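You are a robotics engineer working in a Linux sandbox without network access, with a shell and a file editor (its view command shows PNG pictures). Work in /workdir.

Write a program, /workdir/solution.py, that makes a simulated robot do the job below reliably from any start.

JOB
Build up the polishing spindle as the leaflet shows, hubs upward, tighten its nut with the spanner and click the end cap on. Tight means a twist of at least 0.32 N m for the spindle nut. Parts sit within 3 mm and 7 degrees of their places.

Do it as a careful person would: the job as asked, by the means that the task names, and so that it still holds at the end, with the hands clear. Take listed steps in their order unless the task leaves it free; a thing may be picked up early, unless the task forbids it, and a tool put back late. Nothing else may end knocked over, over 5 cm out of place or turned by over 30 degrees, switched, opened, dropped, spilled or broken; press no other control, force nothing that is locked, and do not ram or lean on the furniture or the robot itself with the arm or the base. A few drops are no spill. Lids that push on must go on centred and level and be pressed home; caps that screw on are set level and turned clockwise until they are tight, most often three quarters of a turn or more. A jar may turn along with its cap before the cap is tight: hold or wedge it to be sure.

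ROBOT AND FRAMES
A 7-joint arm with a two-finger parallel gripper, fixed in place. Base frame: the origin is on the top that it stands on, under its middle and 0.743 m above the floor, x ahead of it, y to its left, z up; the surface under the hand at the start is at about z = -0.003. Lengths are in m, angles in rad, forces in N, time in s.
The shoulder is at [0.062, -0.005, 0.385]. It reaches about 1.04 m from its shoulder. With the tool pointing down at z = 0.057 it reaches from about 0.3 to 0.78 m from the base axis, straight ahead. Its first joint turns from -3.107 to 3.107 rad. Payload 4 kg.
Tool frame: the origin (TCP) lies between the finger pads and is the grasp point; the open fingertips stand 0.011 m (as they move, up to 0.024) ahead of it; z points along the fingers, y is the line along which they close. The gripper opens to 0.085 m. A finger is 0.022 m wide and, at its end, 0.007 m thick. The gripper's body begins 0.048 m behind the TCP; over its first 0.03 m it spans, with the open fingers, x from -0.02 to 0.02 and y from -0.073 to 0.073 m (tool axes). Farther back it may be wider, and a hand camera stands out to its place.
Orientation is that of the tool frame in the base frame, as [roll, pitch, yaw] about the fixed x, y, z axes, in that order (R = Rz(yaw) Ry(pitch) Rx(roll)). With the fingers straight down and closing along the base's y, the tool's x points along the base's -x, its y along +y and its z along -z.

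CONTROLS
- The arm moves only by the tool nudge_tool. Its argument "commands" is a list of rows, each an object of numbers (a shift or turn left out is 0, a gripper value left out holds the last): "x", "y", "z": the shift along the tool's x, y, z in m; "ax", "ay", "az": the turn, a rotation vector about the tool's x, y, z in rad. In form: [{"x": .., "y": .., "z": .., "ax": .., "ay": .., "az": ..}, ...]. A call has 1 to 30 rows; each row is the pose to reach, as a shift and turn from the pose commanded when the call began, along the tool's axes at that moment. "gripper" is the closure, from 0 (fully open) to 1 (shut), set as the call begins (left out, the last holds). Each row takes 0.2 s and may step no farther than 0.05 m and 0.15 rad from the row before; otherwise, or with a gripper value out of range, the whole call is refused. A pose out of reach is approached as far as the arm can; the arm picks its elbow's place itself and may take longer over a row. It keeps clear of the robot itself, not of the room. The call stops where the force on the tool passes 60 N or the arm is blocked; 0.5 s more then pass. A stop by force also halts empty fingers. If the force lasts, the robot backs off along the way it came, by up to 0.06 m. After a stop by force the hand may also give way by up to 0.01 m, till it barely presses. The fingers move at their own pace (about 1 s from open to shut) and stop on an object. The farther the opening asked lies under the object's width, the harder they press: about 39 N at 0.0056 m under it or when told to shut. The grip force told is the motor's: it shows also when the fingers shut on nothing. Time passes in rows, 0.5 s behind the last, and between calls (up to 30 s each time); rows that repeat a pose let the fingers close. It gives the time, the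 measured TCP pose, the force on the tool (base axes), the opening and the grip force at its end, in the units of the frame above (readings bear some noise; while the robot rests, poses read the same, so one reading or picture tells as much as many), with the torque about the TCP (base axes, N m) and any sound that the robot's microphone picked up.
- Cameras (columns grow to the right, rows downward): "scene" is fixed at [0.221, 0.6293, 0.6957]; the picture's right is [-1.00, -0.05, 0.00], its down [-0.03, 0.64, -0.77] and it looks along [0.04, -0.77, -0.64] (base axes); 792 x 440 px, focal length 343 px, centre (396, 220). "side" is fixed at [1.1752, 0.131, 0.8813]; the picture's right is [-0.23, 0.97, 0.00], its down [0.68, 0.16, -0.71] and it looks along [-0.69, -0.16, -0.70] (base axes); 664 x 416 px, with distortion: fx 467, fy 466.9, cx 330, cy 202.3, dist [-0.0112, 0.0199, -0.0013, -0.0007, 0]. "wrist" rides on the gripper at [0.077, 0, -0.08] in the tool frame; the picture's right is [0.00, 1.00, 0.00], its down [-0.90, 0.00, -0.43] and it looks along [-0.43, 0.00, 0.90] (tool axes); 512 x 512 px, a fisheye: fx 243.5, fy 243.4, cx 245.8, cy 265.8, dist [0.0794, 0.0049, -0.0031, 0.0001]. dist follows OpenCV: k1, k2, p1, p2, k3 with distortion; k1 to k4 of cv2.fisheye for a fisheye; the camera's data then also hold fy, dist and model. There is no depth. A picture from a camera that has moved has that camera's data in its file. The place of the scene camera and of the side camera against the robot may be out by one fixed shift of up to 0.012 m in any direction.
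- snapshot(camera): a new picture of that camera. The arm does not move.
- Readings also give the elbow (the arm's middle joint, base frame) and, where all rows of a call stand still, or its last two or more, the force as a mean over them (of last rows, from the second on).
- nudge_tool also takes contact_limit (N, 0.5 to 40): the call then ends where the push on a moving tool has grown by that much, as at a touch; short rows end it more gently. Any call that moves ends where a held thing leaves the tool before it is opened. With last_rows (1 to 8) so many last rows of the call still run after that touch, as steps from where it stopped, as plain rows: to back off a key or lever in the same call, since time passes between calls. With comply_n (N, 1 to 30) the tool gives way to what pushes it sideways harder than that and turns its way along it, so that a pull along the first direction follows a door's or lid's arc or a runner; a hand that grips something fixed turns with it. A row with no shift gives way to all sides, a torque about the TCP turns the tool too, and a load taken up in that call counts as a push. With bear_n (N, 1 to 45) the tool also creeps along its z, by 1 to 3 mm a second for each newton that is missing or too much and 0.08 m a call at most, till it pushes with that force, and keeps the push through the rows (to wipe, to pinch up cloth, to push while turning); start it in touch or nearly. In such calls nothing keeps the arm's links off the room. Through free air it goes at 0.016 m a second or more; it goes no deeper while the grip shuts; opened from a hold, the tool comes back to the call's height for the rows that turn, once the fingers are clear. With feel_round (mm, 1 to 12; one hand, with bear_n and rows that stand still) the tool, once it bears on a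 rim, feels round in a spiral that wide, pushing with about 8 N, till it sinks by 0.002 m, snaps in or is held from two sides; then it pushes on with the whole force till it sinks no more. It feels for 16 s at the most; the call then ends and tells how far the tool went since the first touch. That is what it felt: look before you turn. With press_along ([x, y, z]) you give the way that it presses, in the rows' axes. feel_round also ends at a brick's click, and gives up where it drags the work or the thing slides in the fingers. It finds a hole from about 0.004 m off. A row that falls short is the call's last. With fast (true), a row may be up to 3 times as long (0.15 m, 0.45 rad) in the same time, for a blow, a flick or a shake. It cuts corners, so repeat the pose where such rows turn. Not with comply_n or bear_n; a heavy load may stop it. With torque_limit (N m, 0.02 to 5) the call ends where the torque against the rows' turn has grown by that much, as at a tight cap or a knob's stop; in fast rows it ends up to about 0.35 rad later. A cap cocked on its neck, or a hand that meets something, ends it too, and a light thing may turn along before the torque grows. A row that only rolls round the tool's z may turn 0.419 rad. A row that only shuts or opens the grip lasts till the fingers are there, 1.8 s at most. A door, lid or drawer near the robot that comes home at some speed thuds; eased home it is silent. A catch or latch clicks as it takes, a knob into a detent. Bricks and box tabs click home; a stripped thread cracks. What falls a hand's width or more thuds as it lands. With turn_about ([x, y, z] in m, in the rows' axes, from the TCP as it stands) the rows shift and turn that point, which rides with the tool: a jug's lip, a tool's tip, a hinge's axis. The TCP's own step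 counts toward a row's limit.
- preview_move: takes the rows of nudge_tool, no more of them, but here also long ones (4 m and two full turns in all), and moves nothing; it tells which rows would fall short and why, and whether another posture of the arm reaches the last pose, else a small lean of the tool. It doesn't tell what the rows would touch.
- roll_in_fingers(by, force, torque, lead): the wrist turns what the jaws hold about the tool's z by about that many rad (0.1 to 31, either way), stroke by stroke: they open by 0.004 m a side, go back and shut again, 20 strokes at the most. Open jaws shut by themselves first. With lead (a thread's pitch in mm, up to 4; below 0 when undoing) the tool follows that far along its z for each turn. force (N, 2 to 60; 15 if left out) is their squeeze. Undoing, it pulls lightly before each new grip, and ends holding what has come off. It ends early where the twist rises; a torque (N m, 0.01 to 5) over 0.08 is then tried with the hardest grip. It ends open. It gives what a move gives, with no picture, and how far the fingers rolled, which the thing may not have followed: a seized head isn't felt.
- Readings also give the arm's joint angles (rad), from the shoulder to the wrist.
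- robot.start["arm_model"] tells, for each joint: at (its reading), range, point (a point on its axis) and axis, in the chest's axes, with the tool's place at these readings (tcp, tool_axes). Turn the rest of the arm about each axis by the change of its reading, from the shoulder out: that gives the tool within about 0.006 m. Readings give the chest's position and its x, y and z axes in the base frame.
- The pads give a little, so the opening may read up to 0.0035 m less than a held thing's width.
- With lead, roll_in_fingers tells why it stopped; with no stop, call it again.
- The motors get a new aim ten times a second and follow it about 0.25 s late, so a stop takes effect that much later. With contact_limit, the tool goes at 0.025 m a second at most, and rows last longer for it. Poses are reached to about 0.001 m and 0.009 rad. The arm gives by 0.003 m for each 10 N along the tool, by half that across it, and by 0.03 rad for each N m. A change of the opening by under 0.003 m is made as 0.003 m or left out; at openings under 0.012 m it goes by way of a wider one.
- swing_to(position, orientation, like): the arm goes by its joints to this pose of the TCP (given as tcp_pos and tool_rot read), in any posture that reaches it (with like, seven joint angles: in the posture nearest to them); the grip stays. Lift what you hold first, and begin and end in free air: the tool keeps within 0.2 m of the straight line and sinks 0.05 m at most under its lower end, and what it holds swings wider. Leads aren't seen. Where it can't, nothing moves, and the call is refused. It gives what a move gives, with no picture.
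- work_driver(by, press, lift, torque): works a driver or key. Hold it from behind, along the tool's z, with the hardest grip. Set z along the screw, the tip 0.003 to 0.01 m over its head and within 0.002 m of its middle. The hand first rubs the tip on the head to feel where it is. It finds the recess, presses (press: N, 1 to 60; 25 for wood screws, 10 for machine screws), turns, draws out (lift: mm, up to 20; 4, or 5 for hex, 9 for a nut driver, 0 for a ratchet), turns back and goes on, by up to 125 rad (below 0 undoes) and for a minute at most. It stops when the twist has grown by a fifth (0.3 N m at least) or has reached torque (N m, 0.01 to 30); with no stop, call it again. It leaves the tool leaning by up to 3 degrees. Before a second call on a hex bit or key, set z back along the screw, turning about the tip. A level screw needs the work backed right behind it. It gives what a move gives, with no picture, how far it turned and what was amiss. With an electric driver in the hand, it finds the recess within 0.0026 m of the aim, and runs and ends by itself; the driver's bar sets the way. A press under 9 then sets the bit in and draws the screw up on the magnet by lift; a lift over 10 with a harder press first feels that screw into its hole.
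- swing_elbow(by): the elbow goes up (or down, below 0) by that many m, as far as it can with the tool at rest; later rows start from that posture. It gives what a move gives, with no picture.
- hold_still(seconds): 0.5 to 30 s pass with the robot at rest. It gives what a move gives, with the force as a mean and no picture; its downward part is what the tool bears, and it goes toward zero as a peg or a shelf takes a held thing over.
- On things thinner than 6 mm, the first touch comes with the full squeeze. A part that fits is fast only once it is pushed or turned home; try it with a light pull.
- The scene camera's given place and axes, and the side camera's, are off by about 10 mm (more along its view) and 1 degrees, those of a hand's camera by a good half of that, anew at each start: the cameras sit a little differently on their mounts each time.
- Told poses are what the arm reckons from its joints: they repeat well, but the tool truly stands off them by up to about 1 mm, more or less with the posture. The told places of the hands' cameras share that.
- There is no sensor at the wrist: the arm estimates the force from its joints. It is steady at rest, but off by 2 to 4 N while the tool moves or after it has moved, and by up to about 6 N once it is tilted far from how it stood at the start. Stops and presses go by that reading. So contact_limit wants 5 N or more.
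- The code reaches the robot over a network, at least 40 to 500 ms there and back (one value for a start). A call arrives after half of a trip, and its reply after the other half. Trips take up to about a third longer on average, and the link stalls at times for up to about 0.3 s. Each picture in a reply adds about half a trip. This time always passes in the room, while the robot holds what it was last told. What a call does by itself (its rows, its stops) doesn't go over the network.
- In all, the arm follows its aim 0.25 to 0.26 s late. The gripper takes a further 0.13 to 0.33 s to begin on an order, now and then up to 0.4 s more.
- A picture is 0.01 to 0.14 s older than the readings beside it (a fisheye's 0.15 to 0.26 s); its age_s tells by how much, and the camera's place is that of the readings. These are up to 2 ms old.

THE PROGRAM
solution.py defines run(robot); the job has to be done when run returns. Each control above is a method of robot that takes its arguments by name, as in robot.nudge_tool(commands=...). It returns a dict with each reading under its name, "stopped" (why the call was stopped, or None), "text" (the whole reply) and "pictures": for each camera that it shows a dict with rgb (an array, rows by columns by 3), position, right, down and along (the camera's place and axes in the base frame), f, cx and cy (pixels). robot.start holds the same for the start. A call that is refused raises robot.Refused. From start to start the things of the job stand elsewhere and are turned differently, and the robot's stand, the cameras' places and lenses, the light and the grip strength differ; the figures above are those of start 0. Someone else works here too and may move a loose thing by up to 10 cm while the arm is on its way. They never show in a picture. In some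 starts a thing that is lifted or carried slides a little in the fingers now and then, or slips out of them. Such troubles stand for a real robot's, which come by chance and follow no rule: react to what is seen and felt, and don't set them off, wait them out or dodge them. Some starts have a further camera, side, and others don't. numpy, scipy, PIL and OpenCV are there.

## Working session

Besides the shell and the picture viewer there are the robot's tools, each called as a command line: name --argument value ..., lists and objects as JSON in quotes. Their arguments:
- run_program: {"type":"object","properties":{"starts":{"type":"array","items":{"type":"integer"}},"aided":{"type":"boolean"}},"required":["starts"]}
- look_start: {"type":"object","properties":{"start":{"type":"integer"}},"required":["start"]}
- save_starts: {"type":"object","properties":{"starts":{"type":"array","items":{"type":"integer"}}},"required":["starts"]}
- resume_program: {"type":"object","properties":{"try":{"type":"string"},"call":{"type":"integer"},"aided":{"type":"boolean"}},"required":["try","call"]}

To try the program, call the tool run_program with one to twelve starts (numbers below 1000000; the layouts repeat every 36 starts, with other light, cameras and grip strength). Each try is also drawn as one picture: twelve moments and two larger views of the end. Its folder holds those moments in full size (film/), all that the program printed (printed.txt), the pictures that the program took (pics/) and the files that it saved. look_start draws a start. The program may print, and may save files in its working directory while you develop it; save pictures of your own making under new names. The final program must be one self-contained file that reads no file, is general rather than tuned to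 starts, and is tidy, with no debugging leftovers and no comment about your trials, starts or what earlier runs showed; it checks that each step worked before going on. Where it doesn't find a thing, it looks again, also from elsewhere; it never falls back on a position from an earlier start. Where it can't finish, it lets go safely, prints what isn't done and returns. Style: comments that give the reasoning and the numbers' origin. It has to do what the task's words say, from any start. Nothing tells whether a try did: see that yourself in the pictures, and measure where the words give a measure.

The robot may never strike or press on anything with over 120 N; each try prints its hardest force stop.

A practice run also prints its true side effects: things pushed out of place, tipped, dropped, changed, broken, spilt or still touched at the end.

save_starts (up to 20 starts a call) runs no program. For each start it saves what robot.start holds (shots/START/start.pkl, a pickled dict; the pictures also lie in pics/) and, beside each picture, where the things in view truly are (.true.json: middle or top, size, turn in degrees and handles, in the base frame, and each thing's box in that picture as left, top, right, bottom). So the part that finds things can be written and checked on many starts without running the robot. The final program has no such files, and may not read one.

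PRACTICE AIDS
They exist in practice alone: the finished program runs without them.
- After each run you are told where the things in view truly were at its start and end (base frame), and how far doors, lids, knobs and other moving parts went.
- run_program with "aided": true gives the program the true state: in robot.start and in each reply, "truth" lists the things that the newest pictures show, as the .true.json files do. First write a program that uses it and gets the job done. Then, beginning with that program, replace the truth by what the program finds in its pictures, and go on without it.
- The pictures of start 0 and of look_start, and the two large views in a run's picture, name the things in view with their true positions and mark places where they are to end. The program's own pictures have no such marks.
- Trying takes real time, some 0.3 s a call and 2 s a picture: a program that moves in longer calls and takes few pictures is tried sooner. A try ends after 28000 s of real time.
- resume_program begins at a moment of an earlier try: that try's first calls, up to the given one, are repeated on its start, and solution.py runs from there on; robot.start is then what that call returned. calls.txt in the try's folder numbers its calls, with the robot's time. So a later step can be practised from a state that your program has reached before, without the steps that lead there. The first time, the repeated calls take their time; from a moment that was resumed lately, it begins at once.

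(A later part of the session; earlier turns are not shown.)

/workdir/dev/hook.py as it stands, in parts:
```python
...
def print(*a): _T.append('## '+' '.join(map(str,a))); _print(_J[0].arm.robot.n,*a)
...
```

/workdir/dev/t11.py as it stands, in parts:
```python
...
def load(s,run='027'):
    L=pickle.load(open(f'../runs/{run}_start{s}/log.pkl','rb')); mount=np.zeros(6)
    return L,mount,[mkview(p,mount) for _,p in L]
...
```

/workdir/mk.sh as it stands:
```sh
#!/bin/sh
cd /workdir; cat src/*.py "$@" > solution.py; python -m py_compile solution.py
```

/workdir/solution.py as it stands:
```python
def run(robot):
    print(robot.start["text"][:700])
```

```bash
cd /workdir && python - <<'E'
L=[l.split() for l in open('runs/072_start276/calls.txt')]
t0=0;out=[]
for l in L:
    t=float(l[1]);out.append(f"{l[0]}{l[3][0] if l[3]!='snapshot' else 'P'}{t-t0:.1f}");t0=t
print(' '.join(out[66:]))
E
grep -n "    def \|^def \|^class " tmp/final_072.py | sed -n '/Fitter/,$p'
```

```text
67n1.3 68n17.5 69s6.6 70s4.7 71s2.7 72h1.2 73P0.3 74s7.1 75s2.8 76h1.3 77P0.2 78s4.3 79h1.3 80P0.3 81s6.3 82h1.3 83P0.3 84s6.7 85s2.7 86h1.3 87P0.2 88s3.9 89s2.2 90h1.3 91P0.3 92s4.8 93s2.9 94s2.8 95h1.3 96P0.3 97s4.3 98s2.6 99h1.3 100P0.3 101s4.5 102s2.7 103h1.3 104P0.3 105s4.6 106h1.3 107P0.2 108s5.1 109h1.3 110P0.3 111s5.2 112h1.4 113P0.2 114s4.4 115s2.9 116s2.0 117s1.8 118s2.0 119h1.2 120P0.3 121s4.1 122s3.2 123h1.3 124P0.3 125n3.4 126s2.4 127s2.9 128s2.5 129h1.4 130P0.3 131n1.8 132n1.2 133n2.8 134n1.7 135n1.6 136n1.4 137s2.9 138s2.8 139n1.1 140h1.2 141P0.4 142n1.4 143n9.6 144n1.7 145n1.4 146n1.6 147n1.8 148s3.6 149s2.7 150s1.8 151h1.5 152P0.3 153n1.9 154n1.3 155n2.9 156n1.0 157n2.2 158n1.5 159s2.6 160s2.2 161s1.5 162s1.6 163n0.9 164h1.4 165P0.3 166n1.3 167n9.0 168n1.8 169n1.3 170n1.5 171n1.6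 172s2.5 173s2.8 174h1.3 175P0.2 176n2.0 177n1.2 178n2.3 179n1.0 180n1.6 181n1.5 182s2.8 183s1.4 184s1.0 185n1.0 186h1.3 187P0.2 188n1.4 189n8.7 190n1.9 191n1.4 192n1.6 193n1.5 194s2.7 195s2.6 196h1.3 197P0.3 198n1.9 199n1.1 200n2.7 201n1.0 202n2.0 203n1.4 204s2.6 205s1.4 206n1.0 207h1.2 208P0.3 209n1.4 210n7.6 211n1.8 212n1.4 213n1.6 214n1.6 215s2.4 216s2.1 217s2.0 218s2.4 219h1.3 220P0.3 221n2.0 222n1.2 223n2.3 224n1.0 225n1.5 226n1.4 227s3.2 228s1.9 229s2.1 230n1.0 231h1.3 232P0.3 233n1.4 234n7.2 235n1.9 236n1.6 237n1.6 238n1.7 239s1.9 240s1.2 241h1.3 242P0.3 243n2.0 244n1.3 245n2.6 246n1.0 247n1.5 248n1.4 249s1.9 250s1.7 251s1.2 252n1.0 253h1.2 254P0.4 255n1.4 256n6.4 257n1.8 258n1.4 259n1.5 260n1.5 261s2.5 262s2.4 263s1.6 264h1.3 265P0.2 266n1.9 267n1.2 268n2.5 269n1.0 270n2.1 271n1.4 272s2.5 273s1.5 274s1.0 275n1.0 276h1.3 277P0.3 278n1.3 279n6.2 280n1.5 281n1.8 282n1.7 283n1.6 284s2.0 285s2.3 286h1.3 287P0.3 288n1.9 289n1.2 290n2.7 291n1.0 292n1.5 293n1.5 294s2.4 295s1.2 296n1.0 297h1.3 298P0.3 299n1.3 300n5.1 301n1.9 302n1.4 303n1.4 304n1.5 305s2.9 306s2.7 307h1.3 308P0.2 309n1.9 310n1.2 311n2.5 312n1.0 313n1.4 314n1.6 315s2.7 316s1.7 317n1.0 318h1.2 319P0.4 320n1.3 321n4.7 322n1.8 323n1.6 324n1.4 325n1.7 326s2.1 327h1.3 328P0.2 329n2.0 330n1.2 331n2.7 332n1.0 333n1.8 334n1.4 335s2.8 336s1.2 337n0.9 338h1.3 339P0.3 340n1.4 341n3.9 342n1.8 343n1.6 344n1.7 345n1.4 346s1.6 347s2.8 348s2.1 349h1.3 350P0.2 351n2.0 352n1.2 353n2.5 354n0.9 355n2.1 356n1.4 357s2.6 358s2.4 359n1.0 360h1.2 361P0.3 362n1.4 363n3.6 364n1.7 365n1.4 366n1.5 367n1.5 368s3.2 369h1.3 370P0.3 371n2.0 372n1.2 373n2.6 374n0.9 375n1.4 376n1.6 377s2.5 378s2.2 379s1.9 380n1.0 381h1.3 382P0.2 383n1.5 384n2.4 385n1.8 386n1.4 387n1.6 388n1.8 389s1.3 390s2.5 391h1.2 392P0.4 393n1.9 394n1.3 395n2.4 396n1.0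 397n2.1 398n1.5 399s2.8 400s1.2 401n1.0 402h1.3 403P0.4 404n1.3 405n2.1 406n1.9 407n1.3 408n1.6 409n1.5 410s2.7 411s2.7 412s2.7 413s2.6 414h1.3 415P0.3 416n2.2 417n1.1 418n2.3 419n0.9 420n1.6 421n1.4 422s2.6 423s1.9 424n1.0 425h1.3 426P0.3 427n1.5 428n1.3 429n1.7 430r65.9 431r71.9 432r38.6 433n1.4 434n1.4 435h1.2 436P0.3 437n2.1 438s2.9 439s1.8 440h1.2 441P0.3 442s2.4 443s2.3 444s2.3 445s2.3 446s2.2 447h1.2 448P0.3 449n3.5 450s4.0 451h1.2 452P0.3 453n1.4 454n2.0 455n1.7 456n1.2 457n1.6 458n3.2 459s3.5 460s3.0 461h1.2 462P0.3 463n2.1 464h1.3 465P0.3 466n2.5 467n6.8 468n3.7 469n1.4 470n1.4 471n1.4 472n1.4 473n1.3 474n1.4 475n1.4 476n1.4 477n1.3 478n1.4 479n1.4 480n1.3 481n1.5 482n1.4 483n1.3 484n1.4 485n1.4 486n1.4 487n1.3 488n1.5 489n1.3 490n1.4 491n1.4 492n1.4 493n1.1 494n2.2 495n3.4 496h1.3 497P0.3 498s2.3 499s4.4 500n3.2 501n2.5 502n2.7 503n1.6 504n1.2 505n1.1 506n2.2 507s3.8 508h1.3 509P0.2 510n3.9 511s2.6 512s2.0 513h1.3 514P0.2 515n2.0 516n1.2 517n2.2 518n1.1 519n1.5 520n1.5 521s2.0 522s2.8 523s3.2 524s3.4 525s3.1 526s2.5 527s1.7 528s2.4 529s2.4 530n0.9 531h1.3 532P0.2 533n4.4 534n1.6 535n1.6 536n1.0 537s2.2 538s2.3 539s1.7 540h1.3 541P0.3 542n2.1 543n1.2 544n2.6 545n1.4 546n1.6 547n1.6 548s2.6 549s3.4 550s1.7 551s2.6 552s3.2 553s1.9 554n1.0 555h1.3 556P0.3 557n1.4 558n1.2 559n1.9 560n1.5 561n1.8 562n1.6 563s1.1 564n1.0 565n3.7 566n2.0 567n2.0 568n2.0 569n2.0 570n1.6 571n2.2 572s3.0 573h1.3 574P0.3
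1384:class Fitter:
1387:    def __init__(self, arm, room, eyes):
1391:    def back_off(self, distance=0.06):
1394:    def point_at(self, spot, opening=0.0, shaft=True):
1403:    def feel_bench(self):
1420:    def grips(self, part, leans):
1439:    def approach(self, part, leans):
1445:    def has_hold(self, kind):
1449:    def close_on(self, part, p, R, lean, out):
1469:    def see_again(self, part, view):
1475:    def pick(self, part, leans):
1493:    def candidates(self, kind):
1497:        def known(least):
1522:    def take(self, kind, leans):
1537:    def stand_up(self, part):
1545:    def tip_up(self, part):
1552:    def come_to_rim(self, wheel, rolls, load=None):
1566:    def turn_over(self, wheel):
1593:    def lay_flat(self, part):
1603:    def push_over(self, part):
1624:    def drag_free(self, part):
1644:    def carry(self, above, down_to, shaft):
1664:    def underside(self):
1667:    def lead(self, point, R, **options):
1671:    def let_go(self):
1676:    def set_down(self):
1686:    def lower_onto_spindle(self, seat):
1710:    def height_on_spindle(self, kind):
1721:    def stack(self, kind):
1737:    def roll_nut(self, height):
1754:    def run_nut_down(self):
1770:    def set_cap(self):
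1778:    def press_cap(self):
1804:class SpannerHand:
1810:    def __init__(self, arm, room, eyes):
1817:    def middle(self):
1820:    def slot_axes(self, side):
1823:    def balls(self):
1827:    def follow_slot(self):
1850:    def check_place(self, lying):
1854:    def handle_grips(self, lying, choices):
1864:    def bar_grips(self):
1873:    def grips(self, lying):
1884:    def slide(self, shifts, with_rest):
1915:    def bring_into_reach(self):
1922:        def cost_of_grip(shift):
1937:    def return_rest(self):
1947:    def ways_down(self, p, R):
1960:    def take(self):
1993:    def lay_down(self):
2016:    def is_away(self):
2020:    def put_away(self):
2031:class Tightener(SpannerHand):
2034:    def __init__(self, arm, room, eyes):
2039:    def see_nut(self, view, near):
2046:    def at_nut(self, direction, offset, skew=0.0):
2055:    def face_nut(self):
2074:    def engage(self):
2093:    def twist(self):
2097:    def draws_off(self):
2100:    def come_off(self, eases):
2112:    def stroke(self):
2129:    def tighten(self):
2148:class Job:
2149:    def __init__(self, robot):
2156:    def steps(self):
2169:    def measure(self):
2175:    def recover(self, trouble):
2188:    def persist(self, step):
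2204:    def stand_clear(self):
2214:def run(robot):
```

resume_program --try "072_start276" --call 300

```text
start 276: the program ran to its end; ended at 647 s after 0 calls; force stops 1, the hardest at 60 N; side effects: spindle flange4 is still touched; picture: runs/075_start276/film.png
truly, at the start (base frame, m): shaft collar middle [0.733, -0.37, 0.003], turned -151.0 degrees; flange middle [0.846, -0.187, 0.001], turned 26.0 degrees; felt wheel middle [0.725, -0.241, 0.011], turned 138.0 degrees; flange middle [0.441, 0.197, 0.001], turned 177.0 degrees; spacer middle [0.363, -0.087, 0.006], turned 173.0 degrees; flange middle [0.598, -0.124, 0.001], turned -86.0 degrees; brush wheel middle [0.572, -0.282, 0.011], turned -164.0 degrees; flange middle [0.673, 0.02, 0.001], turned 173.0 degrees; spacer middle [0.338, -0.015, 0.006], turned 155.0 degrees; flange middle [0.596, 0.076, 0.001], turned -65.0 degrees; mop wheel middle [0.44, -0.151, 0.011], turned 123.0 degrees; flange middle [0.266, 0.173, 0.001], turned -52.0 degrees; thrust washer middle [0.483, 0.107, 0.001], turned 169.0 degrees; spindle nut middle [0.551, 0.027, 0.001], turned 66.0 degrees; end cap middle [0.257, 0.067, 0.006], turned -12.0 degrees; leaflet middle [0.407, -0.433, 0.129], turned 143.0 degrees
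truly, at the end (base frame, m): shaft collar middle [0.456, -0.014, 0.033], turned -175.0 degrees; flange middle [0.456, -0.014, 0.043], turned -1.0 degrees; felt wheel middle [0.456, -0.014, 0.062], turned 129.0 degrees; flange middle [0.441, 0.197, 0.001], turned 177.0 degrees; spacer middle [0.456, -0.014, 0.093], turned 172.0 degrees; flange middle [0.456, -0.014, 0.08], turned -104.0 degrees; brush wheel middle [0.456, -0.014, 0.125], turned -162.0 degrees; flange middle [0.456, -0.014, 0.148], turned 160.0 degrees; spacer middle [0.338, -0.015, 0.006], turned 155.0 degrees; flange middle [0.456, -0.014, 0.107], turned 50.0 degrees; mop wheel middle [0.44, -0.151, 0.011], turned 123.0 degrees; flange middle [0.266, 0.173, 0.001], turned -52.0 degrees; thrust washer middle [0.483, 0.107, 0.001], turned 169.0 degrees; spindle nut middle [0.551, 0.027, 0.001], turned 66.0 degrees; end cap middle [0.257, 0.067, 0.006], turned -12.0 degrees; spanner middle [0.17, 0.265, 0.011], turned -113.0 degrees
t: 647.1
tcp_pos: [0.4587, -0.0057, 0.1659]
tool_rot: [-3.142, -0.92, -1.92]
wrist_force: [2.0, 0.7, 0.3]
ft_torque: [0.29, 0.2, -0.08]
opening: 0.0521
grip_force: 34.1
joint angles: [0.428, 1.0, -0.016, 1.538, -2.524, -1.396, 0.412]
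elbow: [0.3849, 0.1421, 0.612]
joints allow a turn about the tool's z of: [3.84, -2.967]
chest position: [-0.0001, 0.0002, 0.3847]
chest axes: [[1.0, 0.0, 0.0], [0.0, 1.0, 0.0], [0.0, 0.0, 1.0]]
stops so far: 1, the hardest at 60 N
```

resume_program --try "072_start276" --call 143

```text
start 276: the program ran to its end; ended at 364 s after 0 calls; force stops 0; side effects: spindle collar is still touched; picture: runs/076_start276/film.png
truly, at the start (base frame, m): shaft collar middle [0.733, -0.37, 0.003], turned -151.0 degrees; flange middle [0.846, -0.187, 0.001], turned 26.0 degrees; felt wheel middle [0.725, -0.241, 0.011], turned 138.0 degrees; flange middle [0.441, 0.197, 0.001], turned 177.0 degrees; spacer middle [0.363, -0.087, 0.006], turned 173.0 degrees; flange middle [0.598, -0.124, 0.001], turned -86.0 degrees; brush wheel middle [0.572, -0.282, 0.011], turned -164.0 degrees; flange middle [0.673, 0.02, 0.001], turned 173.0 degrees; spacer middle [0.338, -0.015, 0.006], turned 155.0 degrees; flange middle [0.596, 0.076, 0.001], turned -65.0 degrees; mop wheel middle [0.44, -0.151, 0.011], turned 123.0 degrees; flange middle [0.266, 0.173, 0.001], turned -52.0 degrees; thrust washer middle [0.483, 0.107, 0.001], turned 169.0 degrees; spindle nut middle [0.551, 0.027, 0.001], turned 66.0 degrees; end cap middle [0.257, 0.067, 0.006], turned -12.0 degrees; leaflet middle [0.407, -0.433, 0.129], turned 143.0 degrees
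truly, at the end (base frame, m): shaft collar middle [0.456, -0.014, 0.036], turned -174.0 degrees; flange middle [0.846, -0.187, 0.001], turned 26.0 degrees; felt wheel middle [0.725, -0.241, 0.011], turned 138.0 degrees; flange middle [0.441, 0.197, 0.001], turned 177.0 degrees; spacer middle [0.363, -0.087, 0.006], turned 173.0 degrees; flange middle [0.598, -0.124, 0.001], turned -86.0 degrees; brush wheel middle [0.572, -0.282, 0.011], turned -164.0 degrees; flange middle [0.591, -0.033, 0.001], turned 180.0 degrees; spacer middle [0.338, -0.015, 0.006], turned 155.0 degrees; flange middle [0.596, 0.076, 0.001], turned -65.0 degrees; mop wheel middle [0.44, -0.151, 0.011], turned 123.0 degrees; flange middle [0.266, 0.173, 0.001], turned -52.0 degrees; thrust washer middle [0.483, 0.107, 0.001], turned 169.0 degrees; spindle nut middle [0.551, 0.027, 0.001], turned 66.0 degrees; end cap middle [0.257, 0.067, 0.006], turned -12.0 degrees; spanner middle [0.17, 0.265, 0.011], turned -113.0 degrees
t: 364.3
tcp_pos: [0.4532, -0.0048, 0.0532]
tool_rot: [3.136, -0.925, -1.22]
wrist_force: [-5.7, -1.2, 2.2]
ft_torque: [0.38, 0.09, 0.28]
opening: 0.0367
grip_force: 38.9
joint angles: [0.682, 1.157, 0.066, 1.99, -1.894, -0.866, 0.021]
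elbow: [0.3629, 0.2391, 0.553]
joints allow a turn about the tool's z of: [4.014, -3.142]
chest position: [-0.0001, 0.0002, 0.3847]
chest axes: [[1.0, 0.0, 0.0], [0.0, 1.0, 0.0], [0.0, 0.0, 1.0]]
```

resume_program --try "072_start276" --call 235

```text
start 276: the program ran to its end; ended at 538 s after 0 calls; force stops 0; side effects: spindle spacer1 is still touched; picture: runs/077_start276/film.png
truly, at the start (base frame, m): shaft collar middle [0.733, -0.37, 0.003], turned -151.0 degrees; flange middle [0.846, -0.187, 0.001], turned 26.0 degrees; felt wheel middle [0.725, -0.241, 0.011], turned 138.0 degrees; flange middle [0.441, 0.197, 0.001], turned 177.0 degrees; spacer middle [0.363, -0.087, 0.006], turned 173.0 degrees; flange middle [0.598, -0.124, 0.001], turned -86.0 degrees; brush wheel middle [0.572, -0.282, 0.011], turned -164.0 degrees; flange middle [0.673, 0.02, 0.001], turned 173.0 degrees; spacer middle [0.338, -0.015, 0.006], turned 155.0 degrees; flange middle [0.596, 0.076, 0.001], turned -65.0 degrees; mop wheel middle [0.44, -0.151, 0.011], turned 123.0 degrees; flange middle [0.266, 0.173, 0.001], turned -52.0 degrees; thrust washer middle [0.483, 0.107, 0.001], turned 169.0 degrees; spindle nut middle [0.551, 0.027, 0.001], turned 66.0 degrees; end cap middle [0.257, 0.067, 0.006], turned -12.0 degrees; leaflet middle [0.407, -0.433, 0.129], turned 143.0 degrees
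truly, at the end (base frame, m): flange middle [0.456, -0.014, 0.043], turned -1.0 degrees; felt wheel middle [0.456, -0.014, 0.062], turned 129.0 degrees; flange middle [0.441, 0.197, 0.001], turned 177.0 degrees; spacer middle [0.456, -0.014, 0.094], turned 163.0 degrees; flange middle [0.456, -0.014, 0.08], turned -104.0 degrees; brush wheel middle [0.572, -0.282, 0.011], turned -164.0 degrees; flange middle [0.591, -0.033, 0.001], turned 180.0 degrees; spacer middle [0.338, -0.015, 0.006], turned 155.0 degrees; flange middle [0.596, 0.076, 0.001], turned -65.0 degrees; mop wheel middle [0.44, -0.151, 0.011], turned 123.0 degrees; flange middle [0.266, 0.173, 0.001], turned -52.0 degrees; thrust washer middle [0.483, 0.107, 0.001], turned 169.0 degrees; spindle nut middle [0.551, 0.027, 0.001], turned 66.0 degrees; end cap middle [0.257, 0.067, 0.006], turned -12.0 degrees; spanner middle [0.17, 0.265, 0.011], turned -113.0 degrees; spanner rest middle [0.17, 0.266, 0.003], turned -113.0 degrees
t: 538.2
tcp_pos: [0.452, -0.0018, 0.1073]
tool_rot: [-3.142, -1.0, -1.224]
wrist_force: [-0.3, -0.4, 1.6]
ft_torque: [0.4, 0.14, 0.18]
opening: 0.024
grip_force: 35.8
joint angles: [0.696, 1.066, 0.031, 2.014, -1.95, -0.997, 0.08]
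elbow: [0.3459, 0.2321, 0.588]
joints allow a turn about the tool's z of: [4.014, -2.967]
chest position: [-0.0001, 0.0002, 0.3847]
chest axes: [[1.0, 0.0, 0.0], [0.0, 1.0, 0.0], [0.0, 0.0, 1.0]]
stopped in row 5: the force on the tool changed by as much as was asked; the commanded pose now lies on the row's line, as far along as the tool got
```

```bash
cd /workdir && sed -n 1644,1803p tmp/final_072.py
```

```text
    def carry(self, above, down_to, shaft):
        """Bring the part's underside to a point, from where there is room to lower it to a height
        and to back off. Then look whether it has slid, and make up for that."""
        arm, room, (kind, offset, lean) = self.arm, self.room, self.held
        R = hand_axes(HEADINGS, lean + 0 * HEADINGS)
        top, low = above - R @ offset, at_height(above, down_to) - R @ offset
        poses = [(p, R) for p in (top, (top + low) / 2, low, low - 0.06 * R[:, :, 2])]
        rim = offset + circle(max(kind.rim - 0.01, 0), 12, 0.01)[0] @ R[0]
        plans = room.plans(arm.joints, poses, hand_balls(2 * kind.radius + 0.012), room.solids(shaft=shaft))
        index = travel(arm, room, plans, np.column_stack([rim, np.full(12, 0.01)])).index
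        arm.line(top[index], R[index])

        view = self.eyes.picture()
        expected = arm.place + arm.axes @ offset + kind.height * UP
        match, _ = match_part(view, kind, expected, 0.008)
        if quality(match) > 0.45 and lean > 0.5:      # with less lean the pads hide too much of it
            slide = (view.on_level(match.pixel, expected[2]) - expected) @ R[index] * [1, 0, 1]
            self.held = self.held._replace(offset=offset + slide)

    @property
    def underside(self):
        return self.arm.place + self.arm.axes @ self.held.offset

    def lead(self, point, R, **options):
        """Move the part's underside straight to a point."""
        return self.arm.line(point - R @ self.held.offset, R, **options)

    def let_go(self):
        self.arm.jaws(2 * self.held.kind.radius + 0.012)
        self.held = None
        self.back_off()

    def set_down(self):
        """Put the part on a bare place of the bench."""
        room = self.room
        spot = room.free_spots(self.arm.place)[0]
        self.carry(spot + 0.04 * UP, room.z, True)
        self.lead(spot - 0.005 * UP, self.arm.aim_axes, step=0.003, contact_limit=7)
        room.parts.append(Part(self.held.kind, spot, bearing(self.arm.axes[:, 1]), SURE + 0.01, 0.003))
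        self.let_go()
        return room.parts[-1]

    def lower_onto_spindle(self, seat):
        """Lead the part down over the tip until it stops; seat is the height where it should."""
        arm, room = self.arm, self.room
        tip = room.spindle + TIP * UP
        self.carry(tip + 0.02 * UP, seat, False)
        R = arm.aim_axes
        # If it stands on the tip or on the shaft's shoulder, try again a little to each side.
        for miss in np.vstack([np.zeros(3), circle(0.0015, 6)[0], circle(0.003, 10)[0]]):
            self.lead(tip + miss + 0.005 * UP, R, rest=1)
            if self.lead(at_height(tip + miss, seat + 0.004), R, step=0.01, contact_limit=10):
                self.lead(at_height(tip + miss, seat - 0.009), R, step=0.0025, contact_limit=8)      # a soft landing
            for _ in range(3):
                if seat + 0.003 < self.underside[2] < tip[2] - 0.005:     # it rubs: give way sideways
                    self.lead(at_height(self.underside, seat - 0.006), R, step=0.01, contact_limit=14, comply_n=4)
            if self.underside[2] < max(seat + 0.004, room.z + THREAD_TOP - 0.006):
                break
            self.lead(at_height(self.underside, tip[2] + 0.005), R, step=0.006)
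        else:
            raise Trouble(f"the {self.held.kind.name} does not go over the spindle's tip")
        # The shaft has pushed the part toward where its axis truly is.
        room.spindle = room.spindle + 0.3 * at_height(self.underside - room.spindle, 0)

    # -------- the leaflet's steps

    def height_on_spindle(self, kind):
        """How far above its seat the top part is seen, if it is of this kind."""
        eyes, room = self.eyes, self.room
        height = eyes.top_of_stack(eyes.picture(), kind)
        for change in (0.5, -1.5):
            if height is None or height > 0.004:
                heading = bearing(self.arm.axes[:, 0]) + change
                view = eyes.look(at_height(room.spindle, room.stack_top), 0.2, heading, 0.9)
                height = eyes.top_of_stack(view, kind)
        return height

    def stack(self, kind):
        """Put the next part on the spindle."""
        room = self.room
        self.take(kind, THREADING_LEANS)
        try:
            self.lower_onto_spindle(room.stack_top)
            felt_home = abs(self.underside[2] - room.stack_top) < 0.003 and self.has_hold(kind)
        except Slipped:
            if apart(self.underside, room.spindle) > 0.005:
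                raise
            felt_home = False       # it may have run down the shaft by itself
        self.let_go()
        if not felt_home and self.height_on_spindle(kind) is None:
            raise Slipped(f"the {kind.name} is not on the spindle")
        room.stack.append(kind)

    def roll_nut(self, height):
        """Roll the nut down from this height over its seat until it just touches. Gives its new height."""
        arm, left, stopped = self.arm, 2 * np.pi * height / PITCH, None
        for _ in range(10):
            # Noise can feign so small a twist. After an early stop it goes on more firmly, but only to the seat.
            by, torque = (min(left, 31), 0.18) if stopped else (31, 0.06)
            reply = arm.call("roll_in_fingers", by=by, lead=1000 * PITCH, torque=torque)
            left, stopped = left - reply["fingers rolled"], reply["stopped"]
            if stopped and left < 0.2:
                break
        arm.jaws(0.04)
        self.back_off()
        height = self.height_on_spindle(NUT)
        if height is None:
            raise Slipped("the nut is not on the spindle")
        return height

    def run_nut_down(self):
        """Set the nut on the thread and roll it down with the fingers, leaving the rest to the spanner."""
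        room = self.room
        self.take(NUT, [0.0])
        self.lower_onto_spindle(room.z + THREAD_TOP + 0.001)
        self.held = None
        height = self.roll_nut(NUT.height)
        for _ in range(2):
            if height > 0.004:
                self.point_at(at_height(room.spindle, room.stack_top + height + 0.002), 0.04, shaft=False)
                self.arm.shift(-0.025 * UP, step=0.003, contact_limit=8)
                height = self.roll_nut(height)
        if height > 0.004:
            raise Trouble("the nut has not run down")
        room.stack.append(NUT)

    def set_cap(self):
        arm, room = self.arm, self.room
        self.take(CAP, [0.0])
        arm.snapped = False
        self.lower_onto_spindle(room.z + CAP_FOOT)
        self.let_go()
        room.stack.append(CAP)

    def press_cap(self):
        """Press on the cap's dome with the shut fingertips, harder and harder until it clicks."""
        arm = self.arm
        self.point_at(self.room.spindle + (CAP_FOOT + CAP.height) * UP, shaft=False)
        arm.shift(-0.035 * UP, step=0.002, contact_limit=8)
        for _ in range(14):
            if not arm.snapped and length(arm.force) < 48:      # push fits take 45 N at most
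                arm.shift(-0.003 * UP, step=0.001, rest=2)
        self.back_off()
        if not arm.snapped:
            raise Trouble("no click was heard")


# ---------------------------------------------------------------- the spanner

# The rise of the twist that counts as tight. Readings are off by up to 0.6 N m (4 N on a lever
# of 0.1 m, and the torque's own error), which leaves more than the 0.32 N m asked for.
TIGHT = 1.0
# Places of the slot against the nut: clear of the tip, in sight of the nut, just off it, and on it.
CLEAR, BEFORE, OFF, ON = np.array([[-0.05, 0, 0.06], [-0.045, 0, 0.012], [-0.028, 0, 0], [-0.002, 0, 0]])
# Grips of the handle: headings against the ring's bearing, leans, and places along it.
WORKING_GRIPS = ([np.pi], [0.3, 0.5, 0.7, 0.85], [BALANCE, 0.004, 0.016])
ANY_GRIPS = ([0, np.pi], [0.0, 0.4, 0.8], [-0.05, BALANCE, 0.03, 0.07])
HANDLE_WIDTH, AJAR = 0.018, 0.036      # the jaws' opening on the handle and round it
```

resume_program --try "072_start276" --call 279

```text
start 276: the program ran to its end; ended at 612 s after 0 calls; force stops 0; side effects: spindle brush is still touched; picture: runs/078_start276/film.png
truly, at the start (base frame, m): shaft collar middle [0.733, -0.37, 0.003], turned -151.0 degrees; flange middle [0.846, -0.187, 0.001], turned 26.0 degrees; felt wheel middle [0.725, -0.241, 0.011], turned 138.0 degrees; flange middle [0.441, 0.197, 0.001], turned 177.0 degrees; spacer middle [0.363, -0.087, 0.006], turned 173.0 degrees; flange middle [0.598, -0.124, 0.001], turned -86.0 degrees; brush wheel middle [0.572, -0.282, 0.011], turned -164.0 degrees; flange middle [0.673, 0.02, 0.001], turned 173.0 degrees; spacer middle [0.338, -0.015, 0.006], turned 155.0 degrees; flange middle [0.596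, 0.076, 0.001], turned -65.0 degrees; mop wheel middle [0.44, -0.151, 0.011], turned 123.0 degrees; flange middle [0.266, 0.173, 0.001], turned -52.0 degrees; thrust washer middle [0.483, 0.107, 0.001], turned 169.0 degrees; spindle nut middle [0.551, 0.027, 0.001], turned 66.0 degrees; end cap middle [0.257, 0.067, 0.006], turned -12.0 degrees; leaflet middle [0.407, -0.433, 0.129], turned 143.0 degrees
truly, at the end (base frame, m): felt wheel middle [0.456, -0.014, 0.062], turned 129.0 degrees; flange middle [0.441, 0.197, 0.001], turned 177.0 degrees; flange middle [0.456, -0.014, 0.08], turned -104.0 degrees; brush wheel middle [0.456, -0.014, 0.13], turned -163.0 degrees; flange middle [0.591, -0.033, 0.001], turned 180.0 degrees; spacer middle [0.338, -0.015, 0.006], turned 155.0 degrees; flange middle [0.456, -0.014, 0.107], turned -94.0 degrees; mop wheel middle [0.44, -0.151, 0.011], turned 123.0 degrees; flange middle [0.266, 0.173, 0.001], turned -52.0 degrees; thrust washer middle [0.483, 0.107, 0.001], turned 169.0 degrees; spindle nut middle [0.551, 0.027, 0.001], turned 66.0 degrees; end cap middle [0.257, 0.067, 0.006], turned -12.0 degrees; spanner middle [0.17, 0.265, 0.011], turned -113.0 degrees; spanner rest middle [0.17, 0.266, 0.003], turned -113.0 degrees; leaflet middle [0.407, -0.433, 0.129], turned 143.0 degrees
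t: 612.2
tcp_pos: [0.4559, -0.002, 0.1536]
tool_rot: [-3.138, -0.995, -1.576]
wrist_force: [-0.4, -0.2, -1.0]
ft_torque: [0.21, 0.13, 0.16]
opening: 0.0381
grip_force: 38.9
joint angles: [0.569, 0.997, -0.01, 1.758, -2.293, -1.237, 0.333]
elbow: [0.3609, 0.1861, 0.613]
joints allow a turn about the tool's z of: [4.014, -2.967]
chest position: [-0.0001, 0.0002, 0.3847]
chest axes: [[1.0, 0.0, 0.0], [0.0, 1.0, 0.0], [0.0, 0.0, 1.0]]
```

resume_program --try "072_start276" --call 280

```text
start 276: the program ran to its end; ended at 614 s after 0 calls; force stops 1, the hardest at 60 N; side effects: spindle brush is still touched; picture: runs/079_start276/film.png
truly, at the start (base frame, m): shaft collar middle [0.733, -0.37, 0.003], turned -151.0 degrees; flange middle [0.846, -0.187, 0.001], turned 26.0 degrees; felt wheel middle [0.725, -0.241, 0.011], turned 138.0 degrees; flange middle [0.441, 0.197, 0.001], turned 177.0 degrees; spacer middle [0.363, -0.087, 0.006], turned 173.0 degrees; flange middle [0.598, -0.124, 0.001], turned -86.0 degrees; brush wheel middle [0.572, -0.282, 0.011], turned -164.0 degrees; flange middle [0.673, 0.02, 0.001], turned 173.0 degrees; spacer middle [0.338, -0.015, 0.006], turned 155.0 degrees; flange middle [0.596, 0.076, 0.001], turned -65.0 degrees; mop wheel middle [0.44, -0.151, 0.011], turned 123.0 degrees; flange middle [0.266, 0.173, 0.001], turned -52.0 degrees; thrust washer middle [0.483, 0.107, 0.001], turned 169.0 degrees; spindle nut middle [0.551, 0.027, 0.001], turned 66.0 degrees; end cap middle [0.257, 0.067, 0.006], turned -12.0 degrees; leaflet middle [0.407, -0.433, 0.129], turned 143.0 degrees
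truly, at the end (base frame, m): felt wheel middle [0.456, -0.014, 0.062], turned 129.0 degrees; flange middle [0.441, 0.197, 0.001], turned 177.0 degrees; flange middle [0.456, -0.014, 0.08], turned -104.0 degrees; brush wheel middle [0.456, -0.014, 0.126], turned -162.0 degrees; flange middle [0.591, -0.033, 0.001], turned 180.0 degrees; spacer middle [0.338, -0.015, 0.006], turned 155.0 degrees; mop wheel middle [0.44, -0.151, 0.011], turned 123.0 degrees; flange middle [0.266, 0.173, 0.001], turned -52.0 degrees; thrust washer middle [0.483, 0.107, 0.001], turned 169.0 degrees; spindle nut middle [0.551, 0.027, 0.001], turned 66.0 degrees; end cap middle [0.257, 0.067, 0.006], turned -12.0 degrees; spanner middle [0.17, 0.265, 0.011], turned -113.0 degrees; spanner rest middle [0.17, 0.266, 0.003], turned -113.0 degrees; leaflet middle [0.407, -0.433, 0.129], turned 143.0 degrees
t: 613.7
tcp_pos: [0.456, -0.0002, 0.1508]
tool_rot: [-3.135, -0.995, -1.576]
wrist_force: [2.1, 3.7, 2.9]
ft_torque: [0.24, 0.29, -0.12]
opening: 0.0381
grip_force: 38.5
joint angles: [0.572, 1.004, -0.01, 1.756, -2.293, -1.236, 0.328]
elbow: [0.3609, 0.1881, 0.611]
joints allow a turn about the tool's z of: [4.014, -2.967]
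chest position: [-0.0001, 0.0002, 0.3847]
chest axes: [[1.0, 0.0, 0.0], [0.0, 1.0, 0.0], [0.0, 0.0, 1.0]]
stops so far: 1, the hardest at 60 N
stopped in row 4: the force on the tool passed its limit at 60 N (the readings are from after the stop); the commanded pose is now the measured one
```

```bash
cd /workdir && ./mk.sh >/dev/null; cmp solution.py tmp/final_072.py && echo restored; grep -rho "limit at [0-9]* N" runs/*/printed.txt runs/*/*.txt runs/*/*.log 2>/dev/null | sort | uniq -c; grep -rl "limit at [0-9]* N" runs/ --include=*.txt --include=*.log --include=*.json --include=*.pkl | head -50; cat tr.py | head -30; ls runs/071_start267
```

```text
restored
      6 limit at 60 N
      2 limit at 81 N
runs/040_start8/log.pkl
runs/048_start160/printed.txt
runs/040_start5/log.pkl
runs/047_start160/log.pkl
runs/037_start26/log.pkl
runs/042_start114/log.pkl
runs/070_start242/printed.txt
runs/079_start276/printed.txt
runs/050_start232/log.pkl
# tr.py run_start from to [name]
import sys,pickle,re
run,s=sys.argv[1].split('_'); d=f'/workdir/runs/{int(run):03d}_start{s}'; a,b=int(sys.argv[2]),int(sys.argv[3]); name=sys.argv[4] if len(sys.argv)>4 else None
L={l[0]:l for l in pickle.load(open(d+'/log.pkl','rb'))['log']}; n=0; tw=[]
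for line in open(d+'/trace.txt'):
    if line[0].isdigit(): n=int(line.split()[0])
    if a<=n<=b:
        line=line.rstrip().replace('np.float64','').replace('stopped in row','stop').replace(': the force on the tool chan','')
        if line.startswith('# twist'): tw.append(re.findall(r'-?[\d.]+',line)[0]); continue
        if 'stroke [' in line and tw: continue
        if tw: print('twists',*tw); tw=[]
        if 'PIC' in line and name: line+=' '+str([[t[k] for k in('centre','foot_top_z','tilt','yaw')] for t in L[n][3].get('truth',[]) if name in t['name']])
        print(re.sub(r'(\w+/)+(\w+/\w+)',r'\2',line)[:230])
calls.txt
film
film.png
log.pkl
pics
printed.txt
room.pkl
solution.py
trace.txt
```

View /workdir/runs/072_start282/film.png

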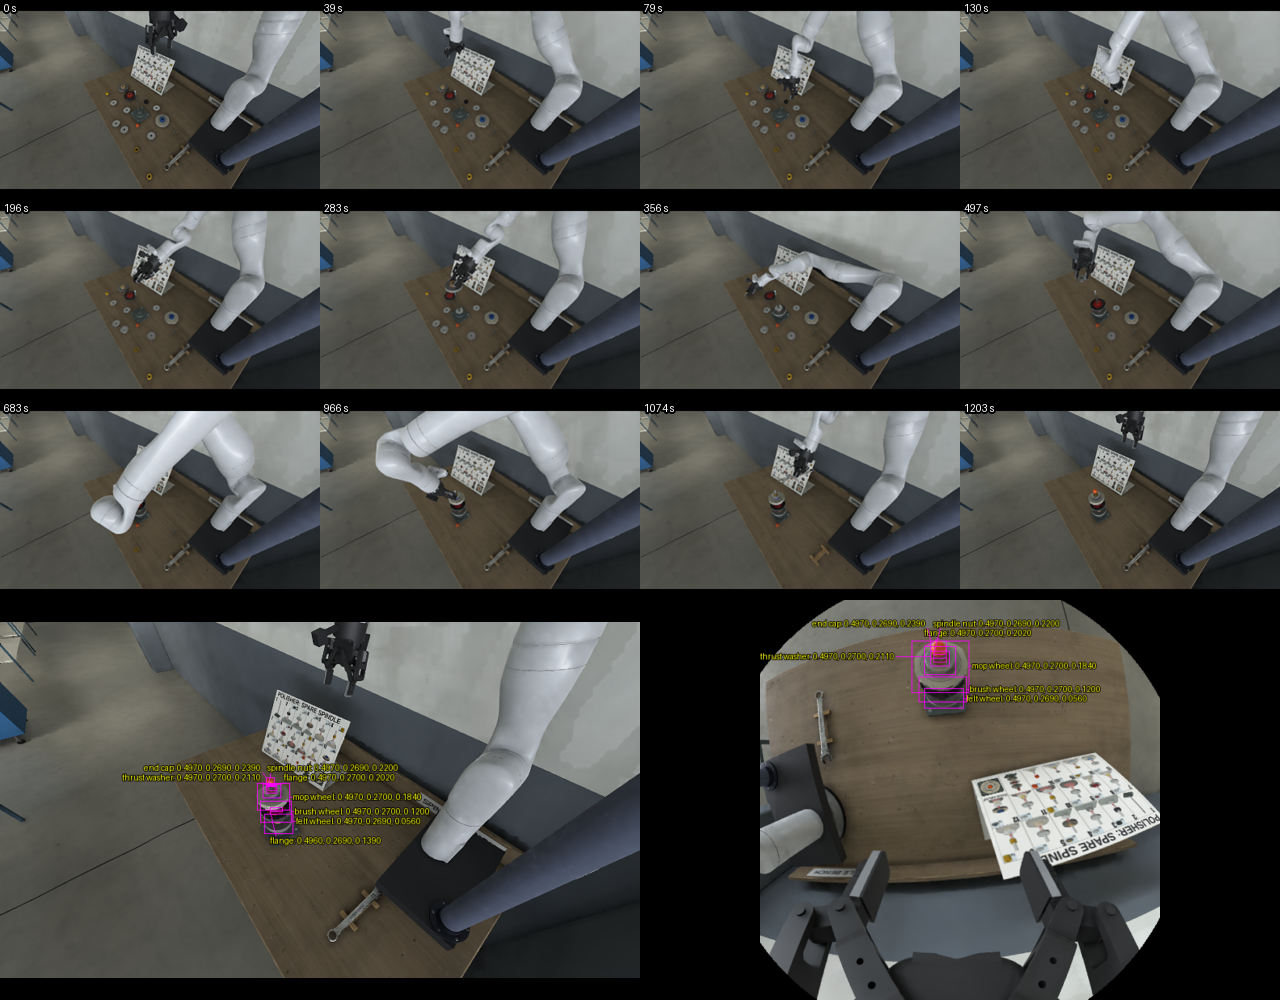

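```bash
cd /workdir && python dev/lint.py | grep -v ^word; grep -n -i "open(\|pickle\|imwrite\|truth\|trial\|earlier run\|TODO\|debug" solution.py; grep -n "print(" solution.py; sed -n 1,60p solution.py; sed -n 2148,2222p solution.py
python - <<'E'
import glob,json,collections
c=collections.Counter()
for d in glob.glob('shots/*'):
    best=[]
    for f in glob.glob(d+'/pics/*.true.json'):
        j=json.load(open(f)); j=j if isinstance(j,list) else next(v for v in j.values() if isinstance(v,list))
        w=[t['name'] for t in j if 'wheel' in t['name']]
        if len(w)>len(best): best=w
    c[tuple(best)]+=1
print(c)
E
```

```text
2223
1086:    def in_the_open(self, view, part):
1291:                    and room.in_the_open(view, new)):
1300:        return next((part for part in seen if room.in_the_open(view, part)), None)
1157:                print(f"One view is left out: {trouble}.")
2200:                print(f"Trying to {step.name}: {error}.")
2211:            print(f"The hand stays where it is: {trouble}.")
2222:    print(f"Not done: {'; '.join(undone)}." if undone else "The spindle is built up.")
"""Build up the polishing spindle, tighten its nut with the spanner, click the cap on."""
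from collections import namedtuple

import cv2
import numpy as np
from scipy import ndimage
from scipy.optimize import least_squares
from scipy.sparse.csgraph import dijkstra
from scipy.spatial.transform import Rotation

UP = np.array([0.0, 0.0, 1.0])
OPEN = 0.0855      # the jaws' opening at a closure of 0


class Trouble(Exception):
    """A step did not work out."""


class Slipped(Trouble):
    """What the hand held has left it."""


# ---------------------------------------------------------------- geometry

def turn(vector):
    """Rotation matrix (or a stack of them) of a rotation vector."""
    return Rotation.from_rotvec(vector).as_matrix()


def turned(matrices, vectors):
    """Each vector turned by its own matrix."""
    return np.einsum("nij,nj->ni", matrices, vectors)


def turn_vector(matrix):
    return Rotation.from_matrix(matrix).as_rotvec()


def about(axis, angle):
    """Rotation about coordinate axis 0, 1 or 2; angle may be an array."""
    return turn(np.multiply.outer(angle, np.eye(3)[axis]))


def level(angle):
    """Level unit vector(s) with this bearing."""
    angle = np.asarray(angle, float)
    return np.stack([np.cos(angle), np.sin(angle), 0 * angle], -1)


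def bearing(vector):
    return np.arctan2(vector[..., 1], vector[..., 0])


def length(vector):
    return np.linalg.norm(vector, axis=-1)


def apart(a, b):
    """Distance as seen from above."""
    return length(np.asarray(a)[..., :2] - np.asarray(b)[..., :2])
class Job:
    def __init__(self, robot):
        self.arm = Arm(robot)
        self.room = Room(self.arm.kin)
        self.eyes = Eyes(self.arm, self.room)
        self.fitter = Fitter(self.arm, self.room, self.eyes)
        self.tightener = Tightener(self.arm, self.room, self.eyes)

    def steps(self):
        fitter, tightener = self.fitter, self.tightener
        return [Step("look the bench over", self.eyes.survey, 2),
                Step("measure the bench", self.measure, 4),
                *(Step(f"put on the {kind.name} (step {n})", lambda kind=kind: fitter.stack(kind), 8)
                  for n, kind in enumerate(STACK, 2)),
                Step("run the nut down", fitter.run_nut_down, 8),
                Step("tighten the nut", tightener.tighten, 12),
                Step("put the spanner back", tightener.put_away, 12, vital=False),
                Step("put the spanner's rest back", tightener.return_rest, 4, vital=False),
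                Step("set the cap on the tip", fitter.set_cap, 8),
                Step("click the cap home", fitter.press_cap, 2)]

    def measure(self):
        self.fitter.feel_bench()
        self.eyes.calibrate(z_doubt=1e-5)
        self.eyes.find_spanner()
        self.room.rest = self.room.spanner

    def recover(self, trouble):
        """Empty the hand; if something fell, see where it went."""
        if isinstance(trouble, Slipped):
            if self.tightener.held:
                self.room.spanner = self.room.rest._replace(middle=at_height(self.arm.place, self.room.z + ON_BENCH))
            self.room.fallen.add(self.fitter.wanted)
            self.fitter.held, self.tightener.held = None, False
            next(self.eyes.sweep([self.arm.place]), None)
        elif self.fitter.held:
            self.fitter.set_down()
        elif self.tightener.held:
            self.tightener.lay_down()

    def persist(self, step):
        """Tells whether the step worked in the end."""
        trouble = None
        for attempt in range(step.tries + 1):
            self.room.setbacks = attempt
            try:
                if trouble:
                    self.recover(trouble)
                if attempt < step.tries:
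                    step.do()
                    return True
            except (Trouble, self.arm.robot.Refused) as error:
                print(f"Trying to {step.name}: {error}.")
                trouble = error
        return False

    def stand_clear(self):
        arm, room = self.arm, self.room
        try:
            if self.fitter.held or self.tightener.held:     # no way to its place: lower it where it is
                arm.line(at_height(arm.aim, room.z), contact_limit=8)
            self.eyes.look(room.bench_middle, 0.55, bearing(arm.axes[:, 0]))
        except Trouble as trouble:
            print(f"The hand stays where it is: {trouble}.")


def run(robot):
    job = Job(robot)
    undone, stuck = [], False
    for step in job.steps():
        if stuck or not job.persist(step):
            undone.append(step.name)
            stuck = stuck or step.vital or job.tightener.held
    job.stand_clear()
    print(f"Not done: {'; '.join(undone)}." if undone else "The spindle is built up.")
Counter({('felt wheel', 'brush wheel', 'mop wheel'): 44})
```

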